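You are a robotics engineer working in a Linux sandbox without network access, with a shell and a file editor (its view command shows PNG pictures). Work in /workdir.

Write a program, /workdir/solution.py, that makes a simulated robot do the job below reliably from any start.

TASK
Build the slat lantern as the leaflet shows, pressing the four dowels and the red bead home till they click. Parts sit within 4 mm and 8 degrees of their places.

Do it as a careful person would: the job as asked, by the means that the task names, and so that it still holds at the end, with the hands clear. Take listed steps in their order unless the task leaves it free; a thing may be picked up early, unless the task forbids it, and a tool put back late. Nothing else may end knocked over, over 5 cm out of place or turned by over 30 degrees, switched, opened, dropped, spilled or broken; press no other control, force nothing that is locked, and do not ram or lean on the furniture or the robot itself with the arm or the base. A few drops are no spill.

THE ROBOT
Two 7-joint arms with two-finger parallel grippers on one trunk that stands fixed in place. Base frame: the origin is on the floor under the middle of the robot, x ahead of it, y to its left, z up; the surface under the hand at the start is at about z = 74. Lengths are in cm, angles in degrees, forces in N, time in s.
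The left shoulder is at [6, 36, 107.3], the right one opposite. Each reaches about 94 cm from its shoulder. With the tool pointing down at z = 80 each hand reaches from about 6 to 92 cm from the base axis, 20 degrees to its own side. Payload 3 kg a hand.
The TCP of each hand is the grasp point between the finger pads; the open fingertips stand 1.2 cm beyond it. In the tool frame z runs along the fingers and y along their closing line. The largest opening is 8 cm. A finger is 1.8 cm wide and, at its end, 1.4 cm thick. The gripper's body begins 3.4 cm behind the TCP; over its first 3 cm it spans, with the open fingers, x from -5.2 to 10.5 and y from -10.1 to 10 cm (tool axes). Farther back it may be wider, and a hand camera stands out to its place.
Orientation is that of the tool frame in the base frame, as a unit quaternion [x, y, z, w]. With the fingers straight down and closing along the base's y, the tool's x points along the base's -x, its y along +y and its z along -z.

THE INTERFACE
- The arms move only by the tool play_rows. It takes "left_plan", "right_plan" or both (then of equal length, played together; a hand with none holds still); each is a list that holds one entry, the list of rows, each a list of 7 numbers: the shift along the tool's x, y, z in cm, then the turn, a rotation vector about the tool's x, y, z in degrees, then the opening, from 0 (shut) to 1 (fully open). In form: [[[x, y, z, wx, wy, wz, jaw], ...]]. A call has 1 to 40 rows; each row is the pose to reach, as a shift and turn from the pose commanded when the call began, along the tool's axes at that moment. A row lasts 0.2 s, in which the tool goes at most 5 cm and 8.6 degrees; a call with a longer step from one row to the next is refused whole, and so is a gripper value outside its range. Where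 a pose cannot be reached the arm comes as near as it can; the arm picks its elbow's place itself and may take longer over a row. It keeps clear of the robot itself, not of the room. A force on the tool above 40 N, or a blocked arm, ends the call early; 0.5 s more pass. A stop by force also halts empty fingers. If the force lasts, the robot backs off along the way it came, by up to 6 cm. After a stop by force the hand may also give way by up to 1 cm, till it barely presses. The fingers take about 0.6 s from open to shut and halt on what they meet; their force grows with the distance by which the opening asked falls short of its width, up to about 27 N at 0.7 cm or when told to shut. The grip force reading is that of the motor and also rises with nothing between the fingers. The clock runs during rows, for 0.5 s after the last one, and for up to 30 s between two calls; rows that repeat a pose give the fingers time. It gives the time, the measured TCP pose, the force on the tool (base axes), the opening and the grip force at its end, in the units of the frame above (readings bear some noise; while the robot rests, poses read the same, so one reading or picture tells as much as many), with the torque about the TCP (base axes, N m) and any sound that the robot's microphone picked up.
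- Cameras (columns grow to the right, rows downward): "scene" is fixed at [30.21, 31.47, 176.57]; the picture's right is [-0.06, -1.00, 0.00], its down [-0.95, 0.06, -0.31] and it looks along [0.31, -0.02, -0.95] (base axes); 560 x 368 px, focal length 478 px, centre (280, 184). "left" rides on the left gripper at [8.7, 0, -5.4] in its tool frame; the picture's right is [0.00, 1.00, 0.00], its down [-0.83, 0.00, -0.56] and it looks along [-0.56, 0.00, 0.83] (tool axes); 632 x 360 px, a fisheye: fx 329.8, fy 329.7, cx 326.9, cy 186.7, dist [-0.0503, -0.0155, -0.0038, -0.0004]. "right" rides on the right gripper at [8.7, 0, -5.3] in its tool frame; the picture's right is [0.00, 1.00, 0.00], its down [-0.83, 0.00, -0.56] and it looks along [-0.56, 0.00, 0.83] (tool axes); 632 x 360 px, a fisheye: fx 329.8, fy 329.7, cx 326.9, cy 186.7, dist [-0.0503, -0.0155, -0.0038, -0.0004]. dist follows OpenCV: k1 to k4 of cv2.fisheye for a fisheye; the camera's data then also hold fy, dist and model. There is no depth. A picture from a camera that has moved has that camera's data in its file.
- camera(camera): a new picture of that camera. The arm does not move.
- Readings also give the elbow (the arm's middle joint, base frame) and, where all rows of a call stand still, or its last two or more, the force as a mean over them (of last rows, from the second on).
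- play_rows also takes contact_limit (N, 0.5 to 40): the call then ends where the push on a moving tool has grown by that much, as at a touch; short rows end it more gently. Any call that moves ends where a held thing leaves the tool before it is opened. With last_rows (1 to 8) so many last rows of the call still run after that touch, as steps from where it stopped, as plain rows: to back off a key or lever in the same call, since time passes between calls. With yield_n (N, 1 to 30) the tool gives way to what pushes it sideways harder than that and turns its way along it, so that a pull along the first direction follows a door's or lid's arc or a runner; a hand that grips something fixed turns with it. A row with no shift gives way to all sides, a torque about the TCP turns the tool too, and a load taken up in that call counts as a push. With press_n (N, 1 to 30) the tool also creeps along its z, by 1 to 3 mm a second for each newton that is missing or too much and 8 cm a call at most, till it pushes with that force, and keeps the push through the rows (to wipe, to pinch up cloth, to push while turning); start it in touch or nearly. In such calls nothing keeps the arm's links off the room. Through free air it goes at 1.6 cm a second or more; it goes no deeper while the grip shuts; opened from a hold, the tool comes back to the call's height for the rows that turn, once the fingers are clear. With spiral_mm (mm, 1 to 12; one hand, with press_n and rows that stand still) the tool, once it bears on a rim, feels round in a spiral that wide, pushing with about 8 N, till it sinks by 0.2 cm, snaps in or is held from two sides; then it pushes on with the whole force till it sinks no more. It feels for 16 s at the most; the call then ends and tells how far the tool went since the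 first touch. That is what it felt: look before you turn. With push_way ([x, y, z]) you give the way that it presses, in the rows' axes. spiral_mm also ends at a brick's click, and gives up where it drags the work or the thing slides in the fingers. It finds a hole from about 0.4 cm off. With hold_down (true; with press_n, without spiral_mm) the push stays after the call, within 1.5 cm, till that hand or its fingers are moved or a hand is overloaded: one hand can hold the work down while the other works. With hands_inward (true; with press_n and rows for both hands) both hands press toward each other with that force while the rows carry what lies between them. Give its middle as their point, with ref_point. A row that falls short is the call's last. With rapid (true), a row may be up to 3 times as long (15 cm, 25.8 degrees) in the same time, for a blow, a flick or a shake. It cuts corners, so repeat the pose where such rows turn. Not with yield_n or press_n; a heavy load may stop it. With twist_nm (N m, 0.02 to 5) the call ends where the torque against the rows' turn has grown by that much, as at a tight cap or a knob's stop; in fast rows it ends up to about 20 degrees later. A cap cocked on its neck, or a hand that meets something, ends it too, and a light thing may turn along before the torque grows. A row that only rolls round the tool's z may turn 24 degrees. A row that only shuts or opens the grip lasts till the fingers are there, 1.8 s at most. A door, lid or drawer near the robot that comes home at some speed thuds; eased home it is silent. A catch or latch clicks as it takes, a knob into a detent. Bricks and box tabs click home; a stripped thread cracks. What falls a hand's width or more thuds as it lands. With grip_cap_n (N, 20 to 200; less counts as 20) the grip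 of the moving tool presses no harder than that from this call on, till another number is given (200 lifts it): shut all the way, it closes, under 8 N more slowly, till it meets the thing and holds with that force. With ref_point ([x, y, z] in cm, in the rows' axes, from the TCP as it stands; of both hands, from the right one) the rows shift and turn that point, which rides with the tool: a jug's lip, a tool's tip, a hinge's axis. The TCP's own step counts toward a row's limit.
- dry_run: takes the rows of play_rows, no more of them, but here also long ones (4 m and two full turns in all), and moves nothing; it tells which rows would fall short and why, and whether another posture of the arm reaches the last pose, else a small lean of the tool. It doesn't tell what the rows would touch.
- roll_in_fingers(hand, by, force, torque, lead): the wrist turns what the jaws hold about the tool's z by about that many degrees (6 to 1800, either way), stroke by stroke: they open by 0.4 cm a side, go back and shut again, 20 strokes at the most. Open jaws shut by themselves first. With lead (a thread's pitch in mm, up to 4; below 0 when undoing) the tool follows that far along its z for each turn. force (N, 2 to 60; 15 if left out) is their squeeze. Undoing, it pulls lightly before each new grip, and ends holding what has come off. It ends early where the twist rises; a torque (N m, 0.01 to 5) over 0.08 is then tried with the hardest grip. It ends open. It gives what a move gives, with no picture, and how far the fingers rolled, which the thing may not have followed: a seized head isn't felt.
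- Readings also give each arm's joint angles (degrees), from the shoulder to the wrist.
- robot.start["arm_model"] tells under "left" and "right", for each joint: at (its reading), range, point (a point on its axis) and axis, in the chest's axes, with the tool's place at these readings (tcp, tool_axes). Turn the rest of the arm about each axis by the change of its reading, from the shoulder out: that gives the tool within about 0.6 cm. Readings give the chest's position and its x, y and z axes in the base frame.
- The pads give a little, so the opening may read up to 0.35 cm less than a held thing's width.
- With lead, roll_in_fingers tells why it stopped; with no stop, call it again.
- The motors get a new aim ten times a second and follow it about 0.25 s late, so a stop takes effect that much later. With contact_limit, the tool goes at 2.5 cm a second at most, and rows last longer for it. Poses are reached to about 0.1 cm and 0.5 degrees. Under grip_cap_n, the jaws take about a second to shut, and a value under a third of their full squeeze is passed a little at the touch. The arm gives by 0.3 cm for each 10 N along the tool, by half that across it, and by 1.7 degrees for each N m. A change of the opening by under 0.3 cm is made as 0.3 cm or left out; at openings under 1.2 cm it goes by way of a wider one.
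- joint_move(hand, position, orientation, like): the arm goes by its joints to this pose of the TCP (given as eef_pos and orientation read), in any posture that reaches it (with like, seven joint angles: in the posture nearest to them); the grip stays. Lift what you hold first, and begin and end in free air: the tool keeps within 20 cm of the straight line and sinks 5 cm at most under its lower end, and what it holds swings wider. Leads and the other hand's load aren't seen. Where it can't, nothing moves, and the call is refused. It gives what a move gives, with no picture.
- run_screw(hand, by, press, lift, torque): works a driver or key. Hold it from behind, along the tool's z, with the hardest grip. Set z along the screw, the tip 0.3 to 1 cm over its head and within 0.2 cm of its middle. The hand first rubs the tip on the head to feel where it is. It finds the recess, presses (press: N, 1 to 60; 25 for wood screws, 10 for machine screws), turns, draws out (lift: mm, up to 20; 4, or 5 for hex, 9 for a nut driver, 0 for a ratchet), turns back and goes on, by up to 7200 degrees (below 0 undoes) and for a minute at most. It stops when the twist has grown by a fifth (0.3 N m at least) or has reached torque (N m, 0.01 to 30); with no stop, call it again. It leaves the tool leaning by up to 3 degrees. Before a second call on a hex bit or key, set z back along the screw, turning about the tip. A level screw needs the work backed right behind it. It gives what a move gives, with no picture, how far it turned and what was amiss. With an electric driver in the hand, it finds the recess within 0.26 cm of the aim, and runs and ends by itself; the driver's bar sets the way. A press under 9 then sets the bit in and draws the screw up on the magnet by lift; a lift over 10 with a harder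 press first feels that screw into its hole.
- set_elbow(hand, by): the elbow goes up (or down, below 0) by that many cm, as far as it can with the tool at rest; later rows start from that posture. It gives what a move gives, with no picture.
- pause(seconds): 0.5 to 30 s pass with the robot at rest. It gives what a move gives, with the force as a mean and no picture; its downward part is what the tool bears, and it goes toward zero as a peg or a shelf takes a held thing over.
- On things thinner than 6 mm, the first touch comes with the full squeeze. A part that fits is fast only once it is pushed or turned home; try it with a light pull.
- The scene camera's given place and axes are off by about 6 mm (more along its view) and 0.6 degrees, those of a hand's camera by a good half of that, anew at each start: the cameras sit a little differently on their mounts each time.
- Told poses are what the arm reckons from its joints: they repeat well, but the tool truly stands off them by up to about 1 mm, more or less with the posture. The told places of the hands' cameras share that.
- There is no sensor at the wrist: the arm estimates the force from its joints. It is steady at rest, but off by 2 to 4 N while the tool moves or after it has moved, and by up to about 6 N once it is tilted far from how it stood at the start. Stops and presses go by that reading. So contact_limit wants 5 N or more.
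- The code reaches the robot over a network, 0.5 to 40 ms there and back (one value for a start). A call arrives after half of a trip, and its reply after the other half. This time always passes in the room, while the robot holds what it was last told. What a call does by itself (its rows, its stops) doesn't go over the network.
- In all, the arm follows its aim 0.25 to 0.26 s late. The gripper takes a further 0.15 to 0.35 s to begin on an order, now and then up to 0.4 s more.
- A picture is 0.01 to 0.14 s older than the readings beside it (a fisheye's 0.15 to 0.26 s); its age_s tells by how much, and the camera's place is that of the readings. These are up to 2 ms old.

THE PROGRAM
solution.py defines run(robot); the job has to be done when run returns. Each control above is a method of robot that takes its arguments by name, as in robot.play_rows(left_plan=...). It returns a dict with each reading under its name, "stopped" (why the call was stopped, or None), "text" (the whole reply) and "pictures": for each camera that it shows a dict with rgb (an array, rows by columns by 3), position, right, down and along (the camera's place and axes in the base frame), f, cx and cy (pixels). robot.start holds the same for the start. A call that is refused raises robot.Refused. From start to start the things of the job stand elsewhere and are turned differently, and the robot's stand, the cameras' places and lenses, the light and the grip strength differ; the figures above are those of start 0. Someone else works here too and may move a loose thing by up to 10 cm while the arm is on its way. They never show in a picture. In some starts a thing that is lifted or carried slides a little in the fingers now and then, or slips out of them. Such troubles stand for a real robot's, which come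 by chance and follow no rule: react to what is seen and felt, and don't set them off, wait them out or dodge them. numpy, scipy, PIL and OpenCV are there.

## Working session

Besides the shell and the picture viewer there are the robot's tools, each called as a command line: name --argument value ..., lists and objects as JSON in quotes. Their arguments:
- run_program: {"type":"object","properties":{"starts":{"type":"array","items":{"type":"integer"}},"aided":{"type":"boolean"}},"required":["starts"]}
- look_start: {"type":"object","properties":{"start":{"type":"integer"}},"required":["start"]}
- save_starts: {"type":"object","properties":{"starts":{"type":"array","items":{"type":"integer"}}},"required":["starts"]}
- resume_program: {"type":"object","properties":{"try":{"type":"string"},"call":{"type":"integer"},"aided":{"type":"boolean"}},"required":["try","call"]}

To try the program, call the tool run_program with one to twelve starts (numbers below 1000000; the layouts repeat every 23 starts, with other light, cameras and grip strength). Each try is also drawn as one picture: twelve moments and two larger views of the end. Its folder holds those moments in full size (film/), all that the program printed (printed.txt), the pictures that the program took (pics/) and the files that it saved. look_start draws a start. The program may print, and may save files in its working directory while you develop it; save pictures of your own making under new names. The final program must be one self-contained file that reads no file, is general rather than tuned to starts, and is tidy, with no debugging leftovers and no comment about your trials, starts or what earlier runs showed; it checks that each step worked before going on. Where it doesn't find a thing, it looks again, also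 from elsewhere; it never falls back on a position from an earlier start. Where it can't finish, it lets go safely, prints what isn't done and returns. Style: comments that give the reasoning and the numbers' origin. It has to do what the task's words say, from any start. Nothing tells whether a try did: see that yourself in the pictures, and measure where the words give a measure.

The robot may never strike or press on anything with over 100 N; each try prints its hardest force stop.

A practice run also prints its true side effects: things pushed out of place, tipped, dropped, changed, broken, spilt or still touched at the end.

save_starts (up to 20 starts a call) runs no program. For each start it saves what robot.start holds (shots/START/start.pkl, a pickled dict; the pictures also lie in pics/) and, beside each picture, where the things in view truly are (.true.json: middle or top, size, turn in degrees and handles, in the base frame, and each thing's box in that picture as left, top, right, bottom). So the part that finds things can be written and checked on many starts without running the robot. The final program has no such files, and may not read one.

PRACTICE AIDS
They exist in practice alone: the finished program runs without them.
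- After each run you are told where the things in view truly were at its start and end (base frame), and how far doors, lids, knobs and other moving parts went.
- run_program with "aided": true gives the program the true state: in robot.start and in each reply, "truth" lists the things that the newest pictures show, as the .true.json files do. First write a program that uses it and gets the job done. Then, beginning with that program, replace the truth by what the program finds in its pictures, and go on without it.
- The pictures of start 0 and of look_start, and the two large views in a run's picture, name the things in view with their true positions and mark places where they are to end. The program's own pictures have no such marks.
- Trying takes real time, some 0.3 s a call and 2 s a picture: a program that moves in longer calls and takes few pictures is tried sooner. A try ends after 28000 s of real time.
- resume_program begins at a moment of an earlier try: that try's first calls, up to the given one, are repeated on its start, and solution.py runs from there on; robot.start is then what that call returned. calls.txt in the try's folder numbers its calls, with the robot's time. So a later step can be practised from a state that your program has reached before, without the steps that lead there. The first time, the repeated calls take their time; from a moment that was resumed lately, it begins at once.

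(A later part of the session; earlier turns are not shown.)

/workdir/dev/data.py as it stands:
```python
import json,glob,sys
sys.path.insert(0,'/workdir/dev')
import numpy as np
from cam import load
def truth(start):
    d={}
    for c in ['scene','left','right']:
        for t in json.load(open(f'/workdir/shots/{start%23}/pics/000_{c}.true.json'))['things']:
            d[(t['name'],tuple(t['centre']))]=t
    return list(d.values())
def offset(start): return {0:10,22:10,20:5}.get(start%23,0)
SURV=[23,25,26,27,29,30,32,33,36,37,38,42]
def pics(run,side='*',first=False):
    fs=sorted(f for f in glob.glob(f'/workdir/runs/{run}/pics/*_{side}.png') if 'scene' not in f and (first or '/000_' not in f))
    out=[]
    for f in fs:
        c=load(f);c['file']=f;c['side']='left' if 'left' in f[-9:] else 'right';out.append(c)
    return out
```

```bash
cd /workdir && cat dev/parts/85_seating.py dev/parts/90_job.py
```

```text
# ---------------------------------------------------------------------------------------------
# Putting parts on the lantern
# ---------------------------------------------------------------------------------------------
# Where a part doesn't go in as aimed, it is tried again a little to each side.
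FEELS = [(0, 0, 0), (0, 0, 0), (0.2, 0, 0), (-0.2, 0, 0), (0, 0.2, 0), (0, -0.2, 0)]
GIVE, HARDEST = 0.06, 37.0  # far out, the arm gives by this much for each N; it stops by itself at 40 N


class Fitter(Handler):
    """Lines parts up with the lantern, lowers them into their places and presses them home."""

    def face(self, arm, target, bearings):
        """Puts a hand where it sees a point from the side, along one of the bearings; tells if it could."""
        for bearing, far, high in itertools.product(bearings, (24, 29, 19), (9.5, 14)):
            spot = tool(target + UP * high - far * turn("z", bearing)[:, 0], bearing, 14)
            if self.route(arm, spot):
                if not arm.load:
                    arm.set_fingers(8)
                self.travel(arm, spot)
                return True
        return False

    def post_witness(self, arm):
        """Has the other hand look along the closing line, to see the lean that the hand's own camera can't."""
        witness, bearing = self.other(arm), heading(arm.pose.rot[:, 1])
        bearing += 180 * (np.sin(np.radians(bearing)) * witness.sign > 0)
        return self.face(witness, arm.carried().middle, bearing + np.array([0, -20, 20, -35, 35]))

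    def see_lantern(self, arm, witnessed):
        """Finds the lantern in the hand's view and the witness's; gives these views.

        The witness's view is tied to the lantern, so that the errors of both cameras drop out. Close
        up, much of the outline is wood against wood, so that less of it has to be found.
        """
        views = [self.look(arm), self.look(self.other(arm)).detach()] if witnessed else [self.look(arm)]
        base, before = self.base, self.base.pose
        score = fit(base, views, (0.3, 0.3, 0, 0, 0, 2), self.scene(), (0.6, 0.3, 0.2), self.riders(base),
                    [view.camera for view in views[1:]])
        trace("lantern", score, base.pose.pos - before.pos, wrap(base.pose.yaw - before.yaw), views[-1].camera.mount if witnessed else "")  # DEV
        if score < 0.33:
            snap("nobase", views, [self.base, *self.on(self.base)])  # DEV
            base.pose = before
            raise Trouble("the base isn't where it was")
        return views

    def see_both(self, arm, witnessed):
        """Finds the lantern and the load. Both are seen in one picture, and so alike in error."""
        views = self.see_lantern(arm, witnessed)
        if arm.load.kind == "bead":
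            self.sits_right(next(t for t in self.seated if t.kind == "roof"), views)
        if not self.see_load(arm, views):
            raise Trouble(f"the {arm.load.name} isn't seen as it should sit in the fingers")
        snap("aim " + arm.load.name, views, [arm.carried(), self.base, *self.on(self.base)])  # DEV

    def as_built(self, thing, place):
        """A place, shifted and turned to suit what the part goes on: the dowels' tops, or the roof's pin."""
        if thing.kind == "bead":
            roof = next(t for t in self.seated if t.kind == "roof")
            return Pose(roof.place.outward([0, 0, KNOB_TOP]), place.rot)
        if thing.kind not in ("slat", "roof"):
            return place
        tops = place.inward([t.place.outward(UP * DOWEL_LONG) for t in self.on(self.base) if t.kind == "dowel"])
        tops = tops[np.abs(tops[:, 1]) < thing.high[1]] * [1, 1, 0]
        holes = np.round(tops / HOLE) * HOLE
        return place @ Pose(tops.mean(0), turn("z", np.degrees(cross(holes, tops)[:, 2].sum() / (holes ** 2).sum())))

    def over(self, arm, place, height):
        """The tool's pose that holds the load over a place on the base, with its foot at a height."""
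        lined_up = self.base.pose @ self.as_built(arm.load, place)
        return lined_up.lifted(height - place.pos[2]) @ arm.load.pose.inverse()

    def aim(self, arm, place, witnessed):
        """Lines the load up just over its place."""
        for _ in range(4):
            self.see_both(arm, witnessed)
            goal = self.over(arm, place, aim_height(arm.load.name))
            trace("aim", goal.pos - arm.pose.pos, to_vector(goal.rot @ arm.pose.rot.T), arm.joints)  # DEV
            if arm.pose.close_to(goal):
                return
            self.travel(arm, goal)
        raise Trouble(f"the {arm.load.name} can't be lined up")

    @staticmethod
    def press(arm, end):
        """Presses straight down toward the tool's pose end, till it clicks, and eases off again.

        A part stays as it stands at the click, and the arm gives sideways under the load. So it goes
        by short steps, each of which also takes the tool back onto the line.
        """
        asked = arm.pose
        while not arm.clicked and arm.force[2] < HARDEST - 2 and min(arm.pose.pos[2], asked.pos[2] + 3) > end.pos[2] - 0.5:
            step = Pose([*end.pos[:2], arm.pose.pos[2] - min(0.25, GIVE * (HARDEST - arm.force[2]))], end.rot)
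            asked = asked @ arm.pose.inverse() @ step
            stopped = arm.play([step] * 2)
            trace("press", stopped, arm.clicked, arm.pose.pos - end.pos, to_vector(arm.pose.rot @ end.rot.T), arm.force, arm.width)  # DEV
            if stopped:
                return
        arm.play([arm.pose @ asked.inverse() @ arm.pose] * 2)
        trace("eased", arm.pose.pos - end.pos, arm.force)  # DEV

    def insert(self, arm, place, feel, witnessed):
        """Lowers the load into its place, aiming off by feel; tells whether it went in."""
        kind, (engage, release) = arm.load.kind, entry(arm.load.name)

        def at(height):
            return self.over(arm, place, height).shifted(feel)

        def short():
            return arm.pose.pos[2] - at(release).pos[2]

        arm.clicked = False
        arm.move(at(engage + 0.6), pace=0.5, contact_limit=TOUCH)
        self.lower(arm, at(release if kind == "slat" else release - 0.3))
        self.check_grip(arm)
        # These have as little as 0.1 cm of play and may come to bear on a rim; then they feel round.
        perched = {"light": 0.2, "shade": 0.2, "bead": 0.8}.get(kind, np.inf)
        if perched < short() < engage - release + 0.5:
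            arm.play([arm.pose] * 8, press_n=10, spiral_mm=4, push_way=(-arm.pose.rot[2]).tolist())
            trace("spiral", short(), arm.pose.pos - at(release).pos, arm.force, arm.clicked)  # DEV
        if kind in ("light", "shade"):
            return short() < 0.3
        if kind == "bead":
            if short() > perched:
                return False
            self.press(arm, arm.pose.lifted(-short()))
            return True
        if kind == "dowel":
            if short() > engage - release - 0.1:
                return False
            self.press(arm, self.over(arm, place, release))
            if arm.clicked:
                return True
        elif short() > 0.45:
            return False
        # The part may have given way in the fingers instead, so a picture has to confirm it.
        self.see_both(arm, witnessed)
        foot = place.inverse() @ self.base.pose.inverse() @ arm.carried().pose
        trace("in", foot, foot.tilt)  # DEV
        deepest = engage - 0.3 if kind == "dowel" else release + 0.6
        return norm(foot.pos[:2]) < 0.7 and place.pos[2] + foot.pos[2] < deepest

    def seat(self, arm):
        """Puts the load in its place on the lantern, and sees that it sits there."""
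        name, kind = arm.load.name, arm.load.kind
        place = self.best_place(arm, arm.load) or self.best_place(arm, arm.load, room=0.1)
        if place is None:
            raise Trouble(f"the {name} can't be put in as it is held")
        self.travel(arm, self.over(arm, place, aim_height(name)), [self.over(arm, place, entry(name)[1])])
        witnessed = kind == "dowel" and self.post_witness(arm)
        for feel in FEELS:
            self.aim(arm, place, witnessed)
            start = arm.pose
            if self.insert(arm, place, feel, witnessed):
                break
            arm.move(start, pace=1, settle=2)
        else:
            raise Trouble(f"the {name} doesn't go in")
        part = Seated(name, self.base, place)
        part.home = arm.clicked or kind not in PRESSED
        self.seated.append(part)
        self.let_go(arm)
        self.check_seat(arm, part, witnessed)

    def sits_right(self, part, views):
        """Whether a part is seen in its place; notes how it sits there.

        Parts have about 0.15 cm of play. A dowel may lean, and a push fit may stand proud.
        """
        twin, others = Thing(part.name, part.pose), [t for t in self.scene() if t is not part]
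        rise = 0 if part.home else 0.8
        freedom = {"dowel": (0.1, 0.1, rise, 1.5, 1.5, 0), "bead": (0.1, 0.1, rise, 0, 0, 0),
                   "slat": (0.15, 0.15, 0.15, 0, 0, 1), "roof": (0.15, 0.15, 0.15, 0.5, 0.5, 1)}
        score = fit(twin, views, freedom.get(part.kind, (0.1, 0.1, 0, 0, 0, 0)), others, (0.5, 0.3, 0.2))
        off = twin.middle - part.middle
        trace("sits", part.name, score, off, self.base.pose.inverse() @ twin.pose, "top", self.base.pose.inward(twin.pose.outward(UP * twin.high[2])))  # DEV
        snap("sits " + part.name, views, [twin])  # DEV
        if score < enough(part) or norm(off[:2]) > 0.4 or abs(off[2]) > 0.3 + rise:
            return False
        if part.kind in freedom:
            part.pose = twin.pose
        return True

    def check_seat(self, arm, part, witnessed):
        """Looks at a part that has been let go: from above and, in doubt, from the side."""
        if self.sits_right(part, self.see_lantern(arm, witnessed)) or part.kind in PRESSED and part.home:
            return
        if self.face(arm, part.middle, heading(part.middle - arm.shoulder) + np.array([0, -20, 20])):
            if self.sits_right(part, self.see_lantern(arm, False)):
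                return
        self.seated.remove(part)
        raise Trouble(f"the {part.name} isn't seen in its place")

    def press_home(self, part):
        """Presses a dowel or the bead on its top with the shut fingertips, till it clicks."""
        arm = self.left
        place = self.as_built(part, min(places(part.name, []), key=lambda p: norm(p.pos - part.place.pos)))
        top, home = (pose.outward([0, 0, part.high[2] + TIP]) for pose in (part.pose, self.base.pose @ place))
        space, bearing = self.space(arm, without=[part]), heading(top - arm.shoulder)
        yaws = [yaw for yaw in sorted(range(0, 360, 15), key=lambda yaw: abs(wrap(yaw - bearing)))
                if arm.reaches(tool(top, yaw)) and not in_way(arm, space, tool(home, yaw), 0.0)]
        if not yaws:
            raise Trouble(f"the top of the {part.name} can't be reached")
        arm.set_fingers(0)
        own = self.base.pose.inverse() @ tool(home, yaws[0])
        self.reach_for(arm, part, tool([*top[:2], home[2] + DOWEL_SUNK + 0.6], yaws[0]))
        arm.clicked = False
        self.lower(arm, arm.pose.lifted(-DOWEL_SUNK - 1))
        self.press(arm, self.base.pose @ own)
        # One that bears the hardest push at its full depth has clicked unheard.
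        part.home = arm.clicked or abs(arm.pose.pos[2] - home[2]) < 0.15
        self.draw_back(arm)
        if not part.home:
            raise Trouble(f"the {part.name} doesn't click")
        part.place = place
        arm.set_fingers(4)
        self.check_seat(arm, part, False)
# ---------------------------------------------------------------------------------------------
# The job
# ---------------------------------------------------------------------------------------------
STEPS = ("tea light", "shade", "dowel", *(colour + " slat" for colour in LAYERS), "roof", "bead")
MOST_MOVES, MOST_TROUBLES = 120, 8


class Builder(Fitter):
    """Works through the leaflet, and takes stock anew whenever something has gone amiss."""

    def open_steps(self):
        done = [t for t in self.seated if is_built_in(t) and t.home]
        return [name for name in STEPS if places(name, done)]

    def next_option(self, name):
        """The next move toward putting in a part of this name."""
        parts = [t for t in self.things if t.name == name and not is_built_in(t)]
        if not parts:
            raise Trouble(f"no {name} is to be found")
        # What has fallen is seen to first, for it may lie on the lantern. What the lantern would hem
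        # in is taken away while there is still room over the base. The farthest dowel takes the
        # most slanting grip, which suits the farthest hole.
        firsts = [([t], t.name == name) for t in self.loose
                  if not t.stands and (t.name == name or t.kind in ("dowel", "slat"))]
        if name in ("shade", "dowel"):
            firsts.append(([t for t in self.loose if self.hemmed_in(t)], False))
        if name == "dowel":
            firsts.append(([max(parts, key=lambda t: norm(t.pose.pos - self.left.shoulder))], True))
        moves = (self.first_move(*first, awkward) for first in [*firsts, (parts, True)] for awkward in (False, True))
        options = itertools.chain(moves, (self.detour(t) for t in parts))
        for option in filter(None, options):
            return option
        self.failed.clear()
        raise Trouble(f"there is no way to get at the {name}")

    def advance(self, name):
        """Makes one move toward putting in a part of this name."""
        keep(self)  # DEV
        for part in self.on(self.base):
            if not part.home:
                return self.press_home(part)
        for arm in (self.left, self.right):
            if arm.load:
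                return self.seat(arm) if arm.load.name == name else self.set_aside(arm)
        _, arm, thing, action, grip, goal, _ = self.next_option(name)
        trace("=====", name, ":", action, thing.name, arm.side, thing.pose.pos, grip.pitch, grip.offset, grip.opening, goal)  # DEV
        self.park(self.other(arm))
        if action == "push":
            self.push(arm, thing, grip, *goal)
        elif action == "shift":
            self.pick(arm, thing, grip, goal.lifted(2))
            self.set_aside(arm, goal)
        else:
            self.pick(arm, thing, grip, (self.base.pose @ goal).lifted(aim_height(name) - goal.pos[2]))
            self.seat(arm)

    def set_aside(self, arm, goal=None):
        """Puts a load down: at a goal, or back where it came from, or else on a free spot; at worst
        just as it hangs from an upright hand."""
        load, source = arm.carried(), arm.source
        first = [goal] if goal else [source.pose] if source.stands or isinstance(source, Seated) else []
        rests = [rest for rest, _ in rests_for(load)] + [DOWN @ arm.load.pose.rot]
        spot = self.free_spot(arm, arm.load, itertools.chain(first, *(self.spots(load, r) for r in rests)))
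        if spot is None:
            raise Trouble(f"there is no room to put the {load.name} down")
        in_rack = isinstance(source, Seated) and norm(spot.pos - source.pose.pos) < 0.1
        thing = source if in_rack else Thing(load.name, spot)
        thing.pose = spot
        self.park(self.other(arm))
        self.put_down(arm, thing)

    def free_hands(self):
        """Opens the fingers that have lost their load, and puts down what is still held, if it can."""
        for arm in (self.left, self.right):
            try:
                if arm.load and holds(arm, arm.load):
                    self.set_aside(arm)
            except Trouble as trouble:
                print(trouble)
                trace("TROUBLE too", trouble)  # DEV
            if arm.load and not holds(arm, arm.load):
                self.let_go(arm, 4)

    def recover(self):
        """Frees the hands, takes stock and seeks what is missing."""
        self.free_hands()
        views = self.resurvey()
        # The part that was to go in next may have fallen into its place.
        name = self.open_steps()[0]
        for place in places(name, self.on(self.base)) if self.named("base") else ():
            part = Seated(name, self.base, place)
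            part.home = part.kind not in PRESSED
            if name in self.missing() and self.sits_right(part, best_views(part, views, [self.room.leaflet], 3)):
                self.seated.append(part)
        for name in self.missing():
            if name in self.missing():  # the dowels are found with their rack
                self.seek(name, views)

    def build(self):
        """Goes on till all is done, or till too much has gone amiss over one part."""
        troubles, amiss = Counter(), False
        for _ in range(MOST_MOVES):
            try:
                if amiss and self.open_steps():
                    self.recover()
                amiss = False
                if not self.open_steps():
                    return
                self.advance(self.open_steps()[0])
            except Trouble as trouble:
                print(trouble)
                trace("TROUBLE", trouble)  # DEV
                amiss, stage = True, sum(map(is_built_in, self.seated))
                troubles[stage] += 1
                if troubles[stage] > MOST_TROUBLES:
                    return

    def finish(self):
        """Empties the hands and takes them away. A load that has no place is let go where it touches down."""
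        self.free_hands()
        for arm in (self.left, self.right):
            if arm.load:
                self.lower(arm, arm.pose.lifted(TABLE - arm.carried().lowest))
                self.let_go(arm)
        for arm in (self.left, self.right):
            self.park(arm)


def run(robot):
    robot = Spy(robot)  # DEV
    builder = Builder(robot)
    builder.survey = lambda survey=builder.survey: resumed(builder) or survey()  # DEV
    try:
        builder.survey()
        builder.build()
        builder.finish()
    except Trouble as trouble:
        print(trouble)
    undone = builder.open_steps()
    print("Not done: " + ", ".join(undone) if undone else "The lantern is built.")
```

```bash
cd /workdir && kill 14629; ls runs | tail -15; grep -n "bead" runs/030_start133/trace.txt | tail -8; tail -32 runs/030_start133/trace.txt | cut -c1-200
```

```text
029_start124
029_start125
029_start126
030_start127
030_start128
030_start129
030_start130
030_start131
030_start132
030_start133
030_start134
030_start135
030_start136
030_start137
030_start138
327:[388] refit bead 1.00 [-0.   -0.01  0.  ] 0.00
396:[449] ===== bead : build bead left [58.37 -2.04 74.  ] 0 0 3.50 (0.00,0.00,12.50 r[  -0.   -0. -105.])
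398:[453] refit bead 0.97 [-0.02  0.05  0.  ] 0.00
400:[455] gripped bead 2.01 [-0.5 -1.4  1. ] (-0.02,-0.00,1.66 r[ -0.  179.9   0. ])
405:[458] load bead 1.00 (-0.07,0.01,-0.00 r[0. 0. 0.])
416:[470] sits bead 0.95 [0.   0.06 0.11] (0.06,-0.00,12.61 r[  -0.   -0. -105.]) top [ 0.06 -0.   14.71]
428:[484] sits bead 0.82 [-0.04  0.04  0.  ] (0.04,0.05,12.58 r[0. 0. 0.]) top [ 0.04  0.05 14.68]
[452] travel left 2 None [58.35 -2.1  82.18] [ 25.7  37.4  11.  104.3 -10.4  39.4   6.4] [ 28.4   23.52 127.5 ]
[453] refit bead 0.97 [-0.02  0.05  0.  ] 0.00
[454] down None [-0.02 -0.    0.01] [-0.5 -1.4  1. ] [ 26.8  45.1   9.4 102.1 -11.9  33.9   7.2]
[455] gripped bead 2.01 [-0.5 -1.4  1. ] (-0.02,-0.00,1.66 r[ -0.  179.9   0. ])
[456] lifted None 2.01 [ 0.4 -2.1 -1. ]
[457] travel left 12 None [74.31 15.76 90.73] [12.2 39.   5.4 86.2 -3.8 55.   3.7] [ 31.49  29.73 126.67]
[458] lantern 0.66 [-0.    0.01  0.  ] -0.07 
[458] sits roof 0.79 [-0.01  0.    0.04] (0.01,0.01,9.98 r[ 0.  -0.2  0.3]) top [-0.    0.01 13.58]
[458] load bead 1.00 (-0.07,0.01,-0.00 r[0. 0. 0.])
[458] aim [ 0.2  -0.14  0.11] [ 0.36  0.03 -0.12] [12.2 39.   5.4 86.2 -3.8 55.   3.7]
[460] lower stopped in row 7 (left hand): the force on the tool changed by as much as was asked; the commanded pose now lies on the row's line, as far along as the tool got [0.03 0.01 1.11] [-1.7 -2.1
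[461] spiral -0.10 [-0.18  0.25 -0.1 ] [-2.7 -8.6 12.9] False
[462] press None False [ 0.   -0.03 -0.12] [ 0.1  -0.13  0.  ] [-1.1 -8.7 15. ] 2.01
[463] press None False [ 0.02 -0.03 -0.13] [ 0.08 -0.24  0.  ] [-3.5 -7.9 20.3] 2.01
[464] press None False [ 0.05 -0.03 -0.37] [ 0.08 -0.24  0.  ] [-2.4 -7.6 18.5] 2.01
[465] press None False [ 0.06 -0.02 -0.38] [-0.33  0.16 -0.24] [-1.7 -8.1 21.4] 2.01
[466] press None False [ 0.05  0.   -0.39] [ 0.1  -0.13  0.11] [-1.3 -7.7 25.5] 2.01
[467] press stopped in row 2 (left hand): the force on the tool passed its limit at 85 N (the readings are from after the stop); the commanded pose is now the measured one False [ 0.14  0.04 -0.41] [-
[470] lantern 0.66 [-0.01  0.23  0.  ] -0.59 
[470] sits bead 0.95 [0.   0.06 0.11] (0.06,-0.00,12.61 r[  -0.   -0. -105.]) top [ 0.06 -0.   14.71]
[472] travel left 2 None [74.51 15.97 98.36] [12.2 34.3  5.4 82.2 -3.7 63.8  3.4] [ 29.9   30.09 128.8 ]
[473] refit base 0.58 [0.   0.01 0.  ] -0.05
[474] down None [ 0.04 -0.08  0.01] [-1.8 -0.7  3.1] [12.1 38.5  5.4 85.1 -3.7 56.8  3.4]
[475] lower None [-0.03 -0.03  0.43] [-4.3 -1.1  8.3] 0.00
[476] press None False [ 0.03 -0.05  0.03] [-0.17 -0.44 -0.01] [-4.5 -2.2 11.7] 0.00
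[477] press None False [ 0.06 -0.05  0.02] [-0.1   0.13 -0.01] [-6.1 -2.1 16.3] 0.00
[478] press None False [ 0.05 -0.05  0.01] [-0.13 -0.1   0.11] [-4.6 -2.6 19. ] 0.00
[479] press None False [ 0.04 -0.03  0.  ] [-0.26 -0.2  -0.01] [-4.1 -4.1 21.6] 0.00
[480] press None True [ 0.03 -0.05 -0.1 ] [ 0.21 -0.14 -0.01] [-6.1 -3.5 25.4] 0.00
[481] eased [ 0.04 -0.05 -0.08] [-6.2 -1.2  8.8]
[484] lantern 0.64 [ 0.02 -0.02  0.  ] 0.05 
[484] sits bead 0.82 [-0.04  0.04  0.  ] (0.04,0.05,12.58 r[0. 0. 0.]) top [ 0.04  0.05 14.68]
```

```bash
cd /workdir; cat dev/lib.py; cat dev/build.sh dev/resume.sh dev/trace.py
```

```text
import glob,sys
sys.path.insert(0,'/workdir/dev')
for _f in sorted(glob.glob('/workdir/dev/parts/*.py')): exec(compile(open(_f).read(),_f,'exec'))
from data import truth,offset,SURV,pics
from PIL import Image
np.set_printoptions(precision=3,suppress=True,linewidth=200)
NOM=Pose([8.66,0,-5.29],np.array([[0,1,0],[-0.8272,0,-0.5619],[-0.5619,0,0.8272]]).T)
def mkview(c,cams,width=8):
    v=View(c,cams[c['side']]); tool=v.told@NOM.inverse()
    v.hands=[fingers(width,0.2).at(tool)]; v.file=c['file']; return v
def truethings(s):
    out=[]
    for t in truth(s):
        n=t['name'].replace('lantern ','').replace('battery ','').replace('cut bottle ','')
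        out.append(Thing(n,standing(t['centre'][0],t['centre'][1],t['yaw'],t['foot_top_z'][0])))
    return out
def draw(view,things,k=2,edges=(),others=()):
    im=cv2.resize(view.rgb.astype(np.uint8),None,fx=k,fy=k,interpolation=cv2.INTER_CUBIC)
    for t in things:
        for s in t.solids:
            p,n=outline(s,t.pose,view,3);P=t.pose.outward(p);P=P[view.shows(P,[o for o in others if o is not t])]
            for u in view.project(P): cv2.circle(im,tuple(((u+.5)*k-.5).round().astype(int)),0 if k<2 else 1,(0,255,255),-1)
    for e in edges:
        if e.view is view:
            for u in e.pixels: cv2.circle(im,tuple(((u+.5)*k-.5).round().astype(int)),1,(255,0,255),-1)
    return im
def crop(view,im,P,k,r=100):
    u=((view.project(P)+.5)*k).astype(int);im=np.pad(im,((r,r),(r,r),(0,0)));u=np.clip(u,0,[im.shape[1]-2*r,im.shape[0]-2*r]);return im[u[1]:u[1]+2*r,u[0]:u[0]+2*r]
def sheet(ims,cols,path='/workdir/v/a.png',rot=True):
    ims=[i[::-1,::-1] if rot else i for i in ims];h=max(i.shape[0] for i in ims);w=max(i.shape[1] for i in ims)
    W=np.zeros((h*((len(ims)+cols-1)//cols),w*cols,3),np.uint8)
    for k,i in enumerate(ims): W[k//cols*h:k//cols*h+i.shape[0],k%cols*w:k%cols*w+i.shape[1]]=i
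    Image.fromarray(W).save(path)
import pickle
def calibrated(s):
    m,T=pickle.load(open(f'/workdir/dev/cal/cal{s}.pkl','rb'))
    cams={'left':Camera(),'right':Camera()}
    for k in cams: cams[k].mount=m[k]
    return cams,[mkview(c,cams) for c in pics(f'007_start{s}')],[Thing(n,Pose(p,r)) for n,p,r in T]
def rect(v,pose,hx,hy,res):
    X,Y=np.meshgrid(np.arange(-hx,hx,1/res),np.arange(-hy,hy,1/res))
    return sample(v.rgb,v.project(pose.outward(np.stack([X,Y,0*X],-1)))).astype(np.uint8).copy()
def side(v,p,hx,z0,z1,res,grid=1,yaw=None):
    """vertical plane through p facing the camera, with a cm grid"""
    d=np.array(p,float)-v.pose.pos;a=heading(d)-90 if yaw is None else yaw;u=turn('z',a)[:,0]
    X,Z=np.meshgrid(np.arange(-hx,hx,1/res),np.arange(z1,z0,-1/res))
    im=sample(v.rgb,v.project(np.array(p,float)+X[...,None]*u+Z[...,None]*UP)).astype(np.uint8).copy()
    for x in np.arange(-int(hx),hx,grid): im[::4,int(round((x+hx)*res))%im.shape[1]]=(0,255,255)
    for z in np.arange(0,z1,grid): im[int(round((z1-z)*res))%im.shape[0],::4]=(0,255,255)
    return im
def vray(v,uv):
    d=(np.array(uv,float)-v.centre)/v.focal;td=norm(d);th=td
    for _ in range(20): th=td/np.polyval([*v.lens[::-1],1],th*th)
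    return v.pose.rot@np.r_[np.sin(th)*d/td,np.cos(th)]
def vtri(obs):
    A=np.zeros((3,3));b=np.zeros(3)
    for v,uv in obs:
        d=vray(v,uv);M=np.eye(3)-np.outer(d,d);A+=M;b+=M@v.pose.pos
    return np.linalg.solve(A,b)
def vonz(v,uv,z):
    d=vray(v,uv);return v.pose.pos+d*(z-v.pose.pos[2])/d[2]
import json,os
def ld(f):
    c=json.load(open(f[:-4]+'.json'));c['rgb']=np.array(Image.open(f).convert('RGB'));c['file']=f;c['side']='left' if 'left' in os.path.basename(f) else 'right';return c
def state(path):
    st=pickle.load(open(path,'rb'));cams={'left':Camera(),'right':Camera()}
    for k,m in zip(cams,st['mounts']): cams[k].mount,cams[k].grey=m[0],m[1]
    return st,cams
def runpics(run,side='*'): return sorted(glob.glob(f'/workdir/runs/{run}/pics/*_{side}.png'))
def callpics(run):
    """call number -> picture file"""
    cs=[int(l.split()[0]) for l in open(f'/workdir/runs/{run}/calls.txt') if ' camera' in l]
    fs=sorted([f for f in glob.glob(f'/workdir/runs/{run}/pics/*.png') if not os.path.basename(f).startswith('000')],key=lambda f:int(os.path.basename(f).split('_')[0]))
    return dict(zip(cs[len(cs)-len(fs):],fs))
def laststate(run,call):
    fs=[f for f in sorted(glob.glob(f'/workdir/runs/{run}/state*.pkl')) if int(f[-8:-4])<=call]
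    return state(fs[-1])
def callview(run,call,width=8):
    st,cams=laststate(run,call);return mkview(ld(callpics(run)[call]),cams,width)
def statethings(st):
    L=[Thing(n,Pose(p,r)) for n,p,r in st['loose']]
    return L,[Seated(n,[t for t in L if t.name==h][0],Pose(p,r)) for n,h,p,r in st['seated']]
import re as _re
class _R: pass
def reading(run,call,side):
    """last joints, pose, width of an arm up to a call"""
    txt=open(f'/workdir/runs/{run}/replies.txt').read();best=None
    for m in _re.finditer(r'^\[(\d+)\] (.*?)(?=^\[\d+\] |\Z)',txt,_re.S|_re.M):
        if int(m.group(1))<=call and f'{side}_joint angles' in m.group(2): best=m.group(2)
    g=lambda k:np.array(eval(_re.search(side+'_'+k+r': (.*)',best).group(1)),float)
    return g('joint angles'),Pose(g('eef_pos'),Rotation.from_quat(g('orientation')).as_matrix()),float(g('width'))
def builder(run,call):
    """a Builder without a robot, as it stood at a call"""
    s=int(run.split('start')[1])%23;r=_R();r.start=pickle.load(open(f'/workdir/shots/{s}/start.pkl','rb'))
    b=Builder(r);st,cams=laststate(run,call);b.loose,b.seated=statethings(st);b.room=Room(Pose(st['room'][0]),Pose(st['room'][1]))
    for a in (b.left,b.right):
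        a.camera=cams[a.side];a.joints,a.pose,a.width=reading(run,call,a.side)
    return b
def trace(*a): pass
def snap(*a): pass
def tourviews(run,call,n=10,statecall=None):
    """the last n pictures up to a call"""
    cp=callpics(run);ks=[k for k in cp if k<=call][-n:];st,cams=laststate(run,statecall or call)
    return [mkview(ld(cp[k]),cams,reading(run,k,ld(cp[k])['side'])[2]) for k in ks]
#!/bin/bash
# build.sh [extra files]   dev build;   build.sh final   strips the DEV lines
cd /workdir; : > solution.py
first=1; extra="$@"; [ "$1" = final ] && extra=""
for f in dev/parts/*.py $extra; do [ $first = 1 ] || printf '\n\n' >> solution.py; first=0; cat $f >> solution.py; done
if [ "$1" = final ]; then sed -i '/# DEV$/d' solution.py; else printf '\n\n' >> solution.py; cat dev/trace.py >> solution.py; fi
python3 -m py_compile solution.py && wc -l solution.py
#!/bin/bash
# resume.sh RUN CALL [extra files]: builds a solution that restores the state saved at that call
cd /workdir; r=$1; c=$2; shift 2
dev/build.sh "$@" && printf '\nRESUME = "/workdir/runs/%s/state%04d.pkl"\n' $r $c >> solution.py; ls runs/$r/state$(printf %04d $c).pkl
import pickle as _pickle, time as _time
np.set_printoptions(precision=2, suppress=True, linewidth=200)
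_log = []
_calls = [0]
def trace(*a):
    def f(x):
        if isinstance(x, Pose): return f"({x.pos[0]:.2f},{x.pos[1]:.2f},{x.pos[2]:.2f} r{np.round(to_vector(x.rot),1)})"
        if isinstance(x, (float, np.floating)): return f"{x:.2f}"
        return str(x)
    with open("trace.txt", "a") as o: o.write(f"[{_calls[0]}] " + " ".join(f(x) for x in a) + "\n")
def snap(tag, views, things):
    ims = []
    for v in views:
        im = cv2.resize(v.rgb.astype(np.uint8), None, fx=1.5, fy=1.5, interpolation=cv2.INTER_CUBIC)
        for t in things:
            for s in t.solids:
                p, n = outline(s, t.pose, v, 4); P = t.pose.outward(p)
                if len(P):
                    for u in v.project(P[v.shows(P)]): cv2.circle(im, tuple(int(k) for k in ((u + .5) * 1.5 - .5).round()), 0, (0, 255, 255), -1)
        ims.append(im[::-1, ::-1])
    cv2.imwrite(f"s{_calls[0]:04d}_{tag.replace(' ', '_')}.jpg", np.hstack(ims)[..., ::-1], [1, 92])
def keep(b):
    _pickle.dump(dict(calls=_calls[0], mounts=[(a.camera.mount, a.camera.grey, a.jaw) for a in (b.left, b.right)], room=(b.room.corner.pos, b.room.foot.pos),
        loose=[(t.name, t.pose.pos, t.pose.rot) for t in b.loose], seated=[(t.name, t.holder.name, t.place.pos, t.place.rot) for t in b.seated]), open(f"state{_calls[0]:04d}.pkl", "wb"))
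def restore(b, path):
    d = _pickle.load(open(path, "rb")); _calls[0] = d["calls"]
    for a, (m, g, j) in zip((b.left, b.right), d["mounts"]): a.camera.mount, a.camera.grey, a.jaw = m, g, j
    b.room = Room(Pose(d["room"][0]), Pose(d["room"][1]))
    b.loose = [Thing(n, Pose(p, r)) for n, p, r in d["loose"]]
    b.seated = [Seated(n, b.named(h)[0], Pose(p, r)) for n, h, p, r in d["seated"]]
class Spy:
    def __init__(s, r): s._r = r; s.start = r.start; s.Refused = r.Refused
    def __getattr__(s, n):
        def call(**k):
            _calls[0] += 1
            r = getattr(s._r, n)(**k)
            with open("replies.txt", "a") as o: o.write(f"[{_calls[0]}] {n} { {a: b for a, b in k.items() if 'plan' not in a} }\n{r['text']}\n")
            return r
        return call
DEV_TROUBLES = 30
RESUME = None
def resumed(b):
    if RESUME: restore(b, RESUME)
    return RESUME
```

```bash
cd /workdir && grep -h "\] press " runs/03*/trace.txt runs/029*/trace.txt runs/025*/trace.txt | awk '$NF>1.9' | sed -E 's/stopped in.*one /STOP /' | cut -c1-110 | awk '{print}' | tail -120
```

```text
[402] press None False [0.   0.   0.14] [-0.01 -0.11  0.  ] [-3.6 -0.8  5.2] 1.96
[403] press None False [0.01 0.   0.13] [-0.01 -0.11  0.  ] [-5.2 -0.3  8.9] 1.96
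[404] press None False [0.02 0.   0.11] [-0.02 -0.23  0.  ] [-7.6  0.5 14. ] 1.96
[405] press None True [ 0.02  0.01 -0.  ] [0.13 0.1  0.  ] [-8.8  1.6 16.9] 1.96
[377] press None False [ 0.01 -0.02  0.15] [-0.11  0.01  0.11] [-2.5  1.6  4.5] 1.95
[378] press None False [ 0.01 -0.02  0.15] [-0.13 -0.1   0.11] [-4.   2.3  7.8] 1.95
[379] press None False [ 0.01 -0.02  0.14] [-0.14 -0.21 -0.  ] [-2.4  1.6 10.7] 1.95
[380] press None False [ 0.02 -0.02  0.13] [-0.01 -0.11 -0.  ] [-5.5  1.2 15.8] 1.95
[381] press None False [ 0.05 -0.03  0.13] [0.14 0.21 0.  ] [-6.4  1.9 18. ] 1.95
[382] press None True [ 0.02 -0.04  0.02] [-0.05 -0.46  0.  ] [-2.4  1.6 24.4] 1.95
[439] press None False [0.02 0.   0.04] [-0.02 -0.11  0.  ] [-0.2 -0.5  4.5] 2.01
[440] press None False [0.03 0.   0.03] [-0.04 -0.23  0.  ] [-3.   0.3  9.9] 2.01
[441] press None False [ 0.03 -0.01  0.03] [ 0.05 -0.36  0.  ] [-3.1  2.  13.2] 2.01
[442] press None False [ 0.04 -0.01  0.02] [-0.13 -0.09  0.02] [-3.1  0.9 17.5] 2.01
[443] press None False [ 0.05 -0.01  0.01] [-0.24 -0.07  0.02] [-4.5  1.5 21. ] 2.01
[444] press None True [ 0.03  0.01 -0.09] [ 0.23 -0.04  0.13] [-3.8  1.4 23.1] 2.01
[398] press None False [0.01 0.01 0.11] [-0.01 -0.11  0.  ] [-1.4  1.3  5.6] 1.98
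[399] press None False [0.02 0.01 0.11] [-0.02 -0.23 -0.11] [-3.   1.7  9.2] 1.98
[400] press None False [0.04 0.   0.1 ] [-0.11  0.01 -0.  ] [-5.2  2.4 12.1] 1.98
[401] press None False [0.04 0.   0.09] [-0.13 -0.1  -0.  ] [-4.1  2.5 16.5] 1.98
[402] press None False [0.07 0.01 0.09] [-0.14 -0.22 -0.11] [-5.4  3.  19.7] 1.98
[403] press None True [ 0.05  0.03 -0.02] [ 0.11 -0.01 -0.11] [-5.3  3.8 22.7] 1.98
[462] press None False [ 0.   -0.03 -0.12] [ 0.1  -0.13  0.  ] [-1.1 -8.7 15. ] 2.01
[463] press None False [ 0.02 -0.03 -0.13] [ 0.08 -0.24  0.  ] [-3.5 -7.9 20.3] 2.01
[464] press None False [ 0.05 -0.03 -0.37] [ 0.08 -0.24  0.  ] [-2.4 -7.6 18.5] 2.01
[465] press None False [ 0.06 -0.02 -0.38] [-0.33  0.16 -0.24] [-1.7 -8.1 21.4] 2.01
[466] press None False [ 0.05  0.   -0.39] [ 0.1  -0.13  0.11] [-1.3 -7.7 25.5] 2.01
[467] press STOP False [ 0.14  0.04 -0.41] [-0.11  0.01 -0.  ] [-1.7 -4.4  6. ] 2.01
[480] press None False [0.   0.   0.12] [0. 0. 0.] [-1.8  0.4  9.6] 1.98
[481] press None False [0.01 0.   0.11] [0. 0. 0.] [-4.   1.  14.7] 1.98
[482] press None True [-0.01 -0.02  0.02] [0.13 0.09 0.  ] [-4.2  1.8 16.8] 1.98
[431] press None False [0.   0.   0.16] [ 0.09 -0.24  0.  ] [-2.9  2.2  7.2] 1.96
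[432] press None False [0.01 0.   0.16] [ 0.09 -0.24  0.  ] [-4.4  2.5 10.7] 1.96
[433] press None False [0.03 0.   0.15] [-0.09  0.24 -0.  ] [-6.4  3.7 16. ] 1.96
[434] press None False [ 0.03 -0.01  0.14] [-0.12 -0.1  -0.  ] [-7.5  3.4 19.7] 1.96
[435] press None True [ 0.02 -0.01  0.06] [-0.14 -0.22 -0.  ] [-6.2  1.9 20.9] 1.96
[440] press None False [ 0.02 -0.01  0.12] [ 0.38  0.3  -0.  ] [-2.7 -0.1  6.7] 1.99
[441] press None False [ 0.05 -0.01  0.11] [-0.04 -0.34  0.  ] [-4.8  0.5  9.4] 1.99
[442] press None True [ 0.05 -0.03  0.03] [-0.01 -0.11  0.11] [-3.5  0.3 10.6] 1.99
[560] press None False [0.01 0.   0.8 ] [0. 0. 0.] [-0.1 -0.7  3.5] 1.97
[561] press None False [-0.05  0.09  0.32] [0. 0. 0.] [ 0.4 -1.  -0.3] 1.97
[562] press None False [-0.03 -0.01  0.13] [ 0.   -0.    0.11] [-0.7  1.3  1.9] 1.97
[563] press None False [ 0.02 -0.03  0.11] [0. 0. 0.] [-3.4  1.7  6.6] 1.97
[564] press None False [ 0.02 -0.03  0.1 ] [-0.03 -0.23 -0.  ] [-3.7  1.3  9.7] 1.97
[565] press None False [ 0.02 -0.04  0.07] [-0.5  -0.28  0.11] [-3.8  1.1 13.9] 1.97
[566] press None True [ 0.01 -0.04  0.  ] [-0.1   0.13  0.  ] [-6.6 -0.2 16.5] 1.97
[494] press None False [0.01 0.   0.05] [-0.   -0.23 -0.12] [-3.   0.1  7.3] 1.96
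[495] press None False [0.04 0.   0.04] [-0.23  0.12 -0.11] [-5.3  0.6 10.3] 1.96
[496] press None False [ 0.04 -0.01  0.03] [ 0.23 -0.12 -0.  ] [-5.   0.8 13.7] 1.96
[497] press None True [ 0.   -0.01 -0.05] [0. 0. 0.] [-5.2 -0.4 16.6] 1.96
[410] press None False [0.01 0.   0.14] [-0.01 -0.11  0.  ] [-2.4  0.9  5.4] 1.96
[411] press None False [0.01 0.   0.14] [-0.01 -0.11  0.  ] [-3.7  1.4  8.7] 1.96
[412] press None False [0.03 0.   0.13] [-0.19  0.36 -0.01] [-4.7  2.3 12. ] 1.96
[413] press None True [-0.03  0.01  0.04] [-0.02 -0.23  0.  ] [-5.6  2.9 16.3] 1.96
[376] press None False [0.   0.   0.09] [-0.02 -0.11  0.  ] [-1.7  1.5  4.8] 2.03
[377] press None True [-0.03 -0.01 -0.03] [-0.02 -0.11  0.  ] [-3.5  1.8  7.4] 2.03
[488] press None False [ 0.02 -0.01  0.44] [0. 0. 0.] [-0.7  0.4 -0.1] 2.00
[489] press None False [ 0.03 -0.03  0.21] [0. 0. 0.] [-1.2  0.5 -0.4] 2.00
[490] press None False [0.01 0.   0.1 ] [-0.04 -0.23 -0.  ] [-2.9  1.1  3.3] 2.00
[491] press None False [ 0.03 -0.01  0.09] [-0.07  0.24  0.58] [-3.8  1.3  6.2] 2.00
[492] press None False [ 0.02 -0.01  0.05] [-0.04 -0.23 -0.  ] [-2.7  1.  10.3] 2.00
[493] press None True [ 0.02 -0.01 -0.02] [ 0.09 -0.13 -0.36] [-5.4  1.7 12.9] 2.00
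[396] press None False [0.01 0.01 0.12] [-0.02 -0.11  0.  ] [-0.8 -0.1  7.6] 1.99
[397] press None False [0.01 0.01 0.11] [-0.03 -0.23  0.  ] [-2.1  0.2 10.8] 1.99
[398] press None False [0.03 0.01 0.1 ] [-0.35  0.05  0.08] [-3.5  1.  14.2] 1.99
[399] press None False [ 0.01 -0.03  0.09] [ 0.19 -0.26  0.03] [-2.8  1.9 18.4] 1.99
[400] press None True [-0.01  0.02 -0.04] [-0.02 -0.11  0.  ] [-4.9  2.4 19. ] 1.99
[432] press None False [ 0.   -0.01  0.07] [-0.02 -0.11  0.11] [-4.1  0.1 10.9] 1.97
[433] press None True [-0.03 -0.01 -0.03] [-0.16 -0.32  0.  ] [-3.9 -1.2 12.6] 1.97
[397] press None False [ 0.03 -0.01  0.12] [-0.01 -0.11 -0.  ] [-2.2  0.3  5.8] 1.98
[398] press None False [ 0.04 -0.01  0.11] [-0.02 -0.23 -0.  ] [-3.6  0.7  9.2] 1.98
[399] press None False [ 0.05 -0.02  0.1 ] [-0.23  0.02  0.  ] [-1.8  0.8 12. ] 1.98
[400] press None False [0.07 0.   0.07] [-0.37 -0.31 -0.  ] [ 0.4 -0.5 15.7] 1.98
[401] press None True [ 0.04 -0.03 -0.19] [0.13 0.22 0.11] [-1.3  1.5 16.5] 2.01
[405] press None False [-0.03  0.01  0.5 ] [-0.1   0.13  0.  ] [ 0.2  1.7 -1.1] 1.98
[406] press None False [0.04 0.01 0.2 ] [0.01 0.11 0.  ] [-1.9  4.1  1.5] 1.98
[407] press None False [0.04 0.01 0.18] [-0.11  0.01  0.  ] [-2.2  3.8  3.8] 1.98
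[408] press None False [0.05 0.01 0.15] [-0.13 -0.1  -0.  ] [-3.6  4.3  7. ] 1.98
[409] press None False [ 0.04 -0.01  0.13] [-0.16 -0.33 -0.  ] [-4.1  5.5 11.5] 1.98
[410] press None True [ 0.02 -0.02  0.01] [-0.01 -0.11 -0.  ] [-4.4  3.9 13.6] 1.98
[381] press None False [ 0.01 -0.03  0.07] [ 0.09 -0.24  0.11] [-0.6  2.4  5.2] 1.98
[382] press None False [ 0.03 -0.03  0.06] [ 0.23 -0.03 -0.34] [-4.4  1.8  8.7] 1.98
[383] press None False [ 0.03 -0.02  0.05] [-0.37 -0.19  0.11] [-2.5  0.1 12.5] 1.98
[384] press None False [ 0.02 -0.01  0.01] [0.01 0.11 0.11] [-2.  -0.4 16. ] 1.98
[385] press None True [-0.01 -0.03 -0.42] [0.03 0.23 0.11] [-1.9 -0.3 13.4] 1.98
[376] press None False [ 0.   -0.01  0.12] [0. 0. 0.] [-1.4  2.3  5.6] 1.94
[377] press None False [ 0.01 -0.01  0.12] [0. 0. 0.] [-3.   2.9  9.1] 1.94
[378] press None False [ 0.02 -0.01  0.11] [-0.02 -0.11  0.  ] [-4.4  3.4 12.5] 1.94
[379] press None False [ 0.02 -0.01  0.1 ] [-0.06 -0.34  0.  ] [-3.6  2.6 16.9] 1.94
[380] press None False [ 0.04 -0.01  0.09] [-0.05  0.36 -0.  ] [-6.1  5.  20.3] 1.94
[381] press None True [ 0.02 -0.03  0.02] [-0.04 -0.23  0.  ] [-6.4  4.  24.3] 1.94
[440] press None False [0.   0.   0.36] [ 0.07 -0.24  0.03] [-2.4 -1.2  7.1] 1.98
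[441] press None False [0.01 0.01 0.35] [-0.22 -0.08 -0.15] [-3.7  0.2 10.6] 1.98
[442] press None False [0.02 0.   0.35] [-0.22 -0.08 -0.15] [-4.9  0.8 13.8] 1.98
[443] press None False [ 0.03 -0.02  0.35] [ 0.14 -0.25  0.27] [-7.4  0.8 18.9] 1.98
[444] press None False [ 0.03 -0.02  0.34] [ 0.02 -0.34  0.25] [-4.7 -0.6 21. ] 1.98
[445] press None False [ 0.05 -0.02  0.33] [ 0.   -0.36 -0.34] [-6.5  0.4 25.9] 1.95
[446] press None False [ 0.05 -0.03  0.31] [0.13 0.11 0.04] [-4.5  1.  29.6] 1.95
[447] press None False [ 0.07 -0.03  0.28] [ 0.09 -0.13  0.02] [-4.5 -0.4 32.1] 1.95
[448] press None True [-0.05  0.03 -0.27] [-0.16  0.28 -0.14] [-2.8 -0.6 26.9] 1.98
[377] press None False [-0.02  0.02  0.13] [-0.03 -0.23 -0.  ] [ 1.3 -0.1  5.1] 2.00
[378] press None False [0.01 0.   0.13] [ 0.23 -0.03 -0.  ] [-2.   1.1  8.4] 2.00
[379] press None False [0.01 0.   0.12] [ 0.21 -0.14 -0.  ] [-1.1  0.6 11.2] 2.00
[380] press None False [0.03 0.   0.11] [0.01 0.11 0.  ] [-3.3  1.3 15.9] 2.00
[381] press None False [0.1  0.01 0.  ] [-0.11  0.01  0.  ] [-1.9  2.5 17.8] 2.00
[382] press None True [ 0.04 -0.01 -0.13] [-0.03 -0.23 -0.11] [-1.1  3.1 19.8] 2.00
[606] press None False [0.01 0.   0.1 ] [-0.13 -0.09  0.  ] [-2.1 -1.4  5.3] 2.00
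[607] press None False [0.01 0.   0.09] [-0.15 -0.2  -0.11] [-4.6 -0.6 10.6] 2.00
[608] press None False [0.03 0.   0.08] [0.16 0.2  0.56] [-6.1  0.4 14.5] 2.00
[609] press None False [0.03 0.   0.07] [ 0.07 -0.25 -0.  ] [-4.2 -0.3 17.7] 2.00
[610] press None True [ 0.01  0.   -0.04] [-0.06 -0.34 -0.  ] [-5.1 -0.7 19.5] 2.00
[399] press None False [0.01 0.   0.15] [-0.13 -0.1  -0.01] [-1.4  0.2  5.7] 1.95
[400] press None False [0.02 0.01 0.14] [-0.13 -0.1  -0.01] [-2.8  0.5  9.1] 1.95
[401] press None False [0.04 0.   0.13] [0.24 0.09 0.04] [-5.5  1.2 13.3] 1.95
[402] press None True [0.01 0.01 0.03] [-0.02 -0.11  0.  ] [-5.2  0.7 16.2] 1.95
[425] press None False [0.   0.   0.09] [0. 0. 0.] [-0.4  1.4  5.7] 2.02
[426] press None False [0.01 0.01 0.07] [-0.01 -0.11 -0.  ] [-1.7  2.   9.4] 2.02
[427] press None True [ 0.02  0.   -0.03] [-0.01 -0.11  0.11] [-2.9  2.9 11. ] 2.02
```

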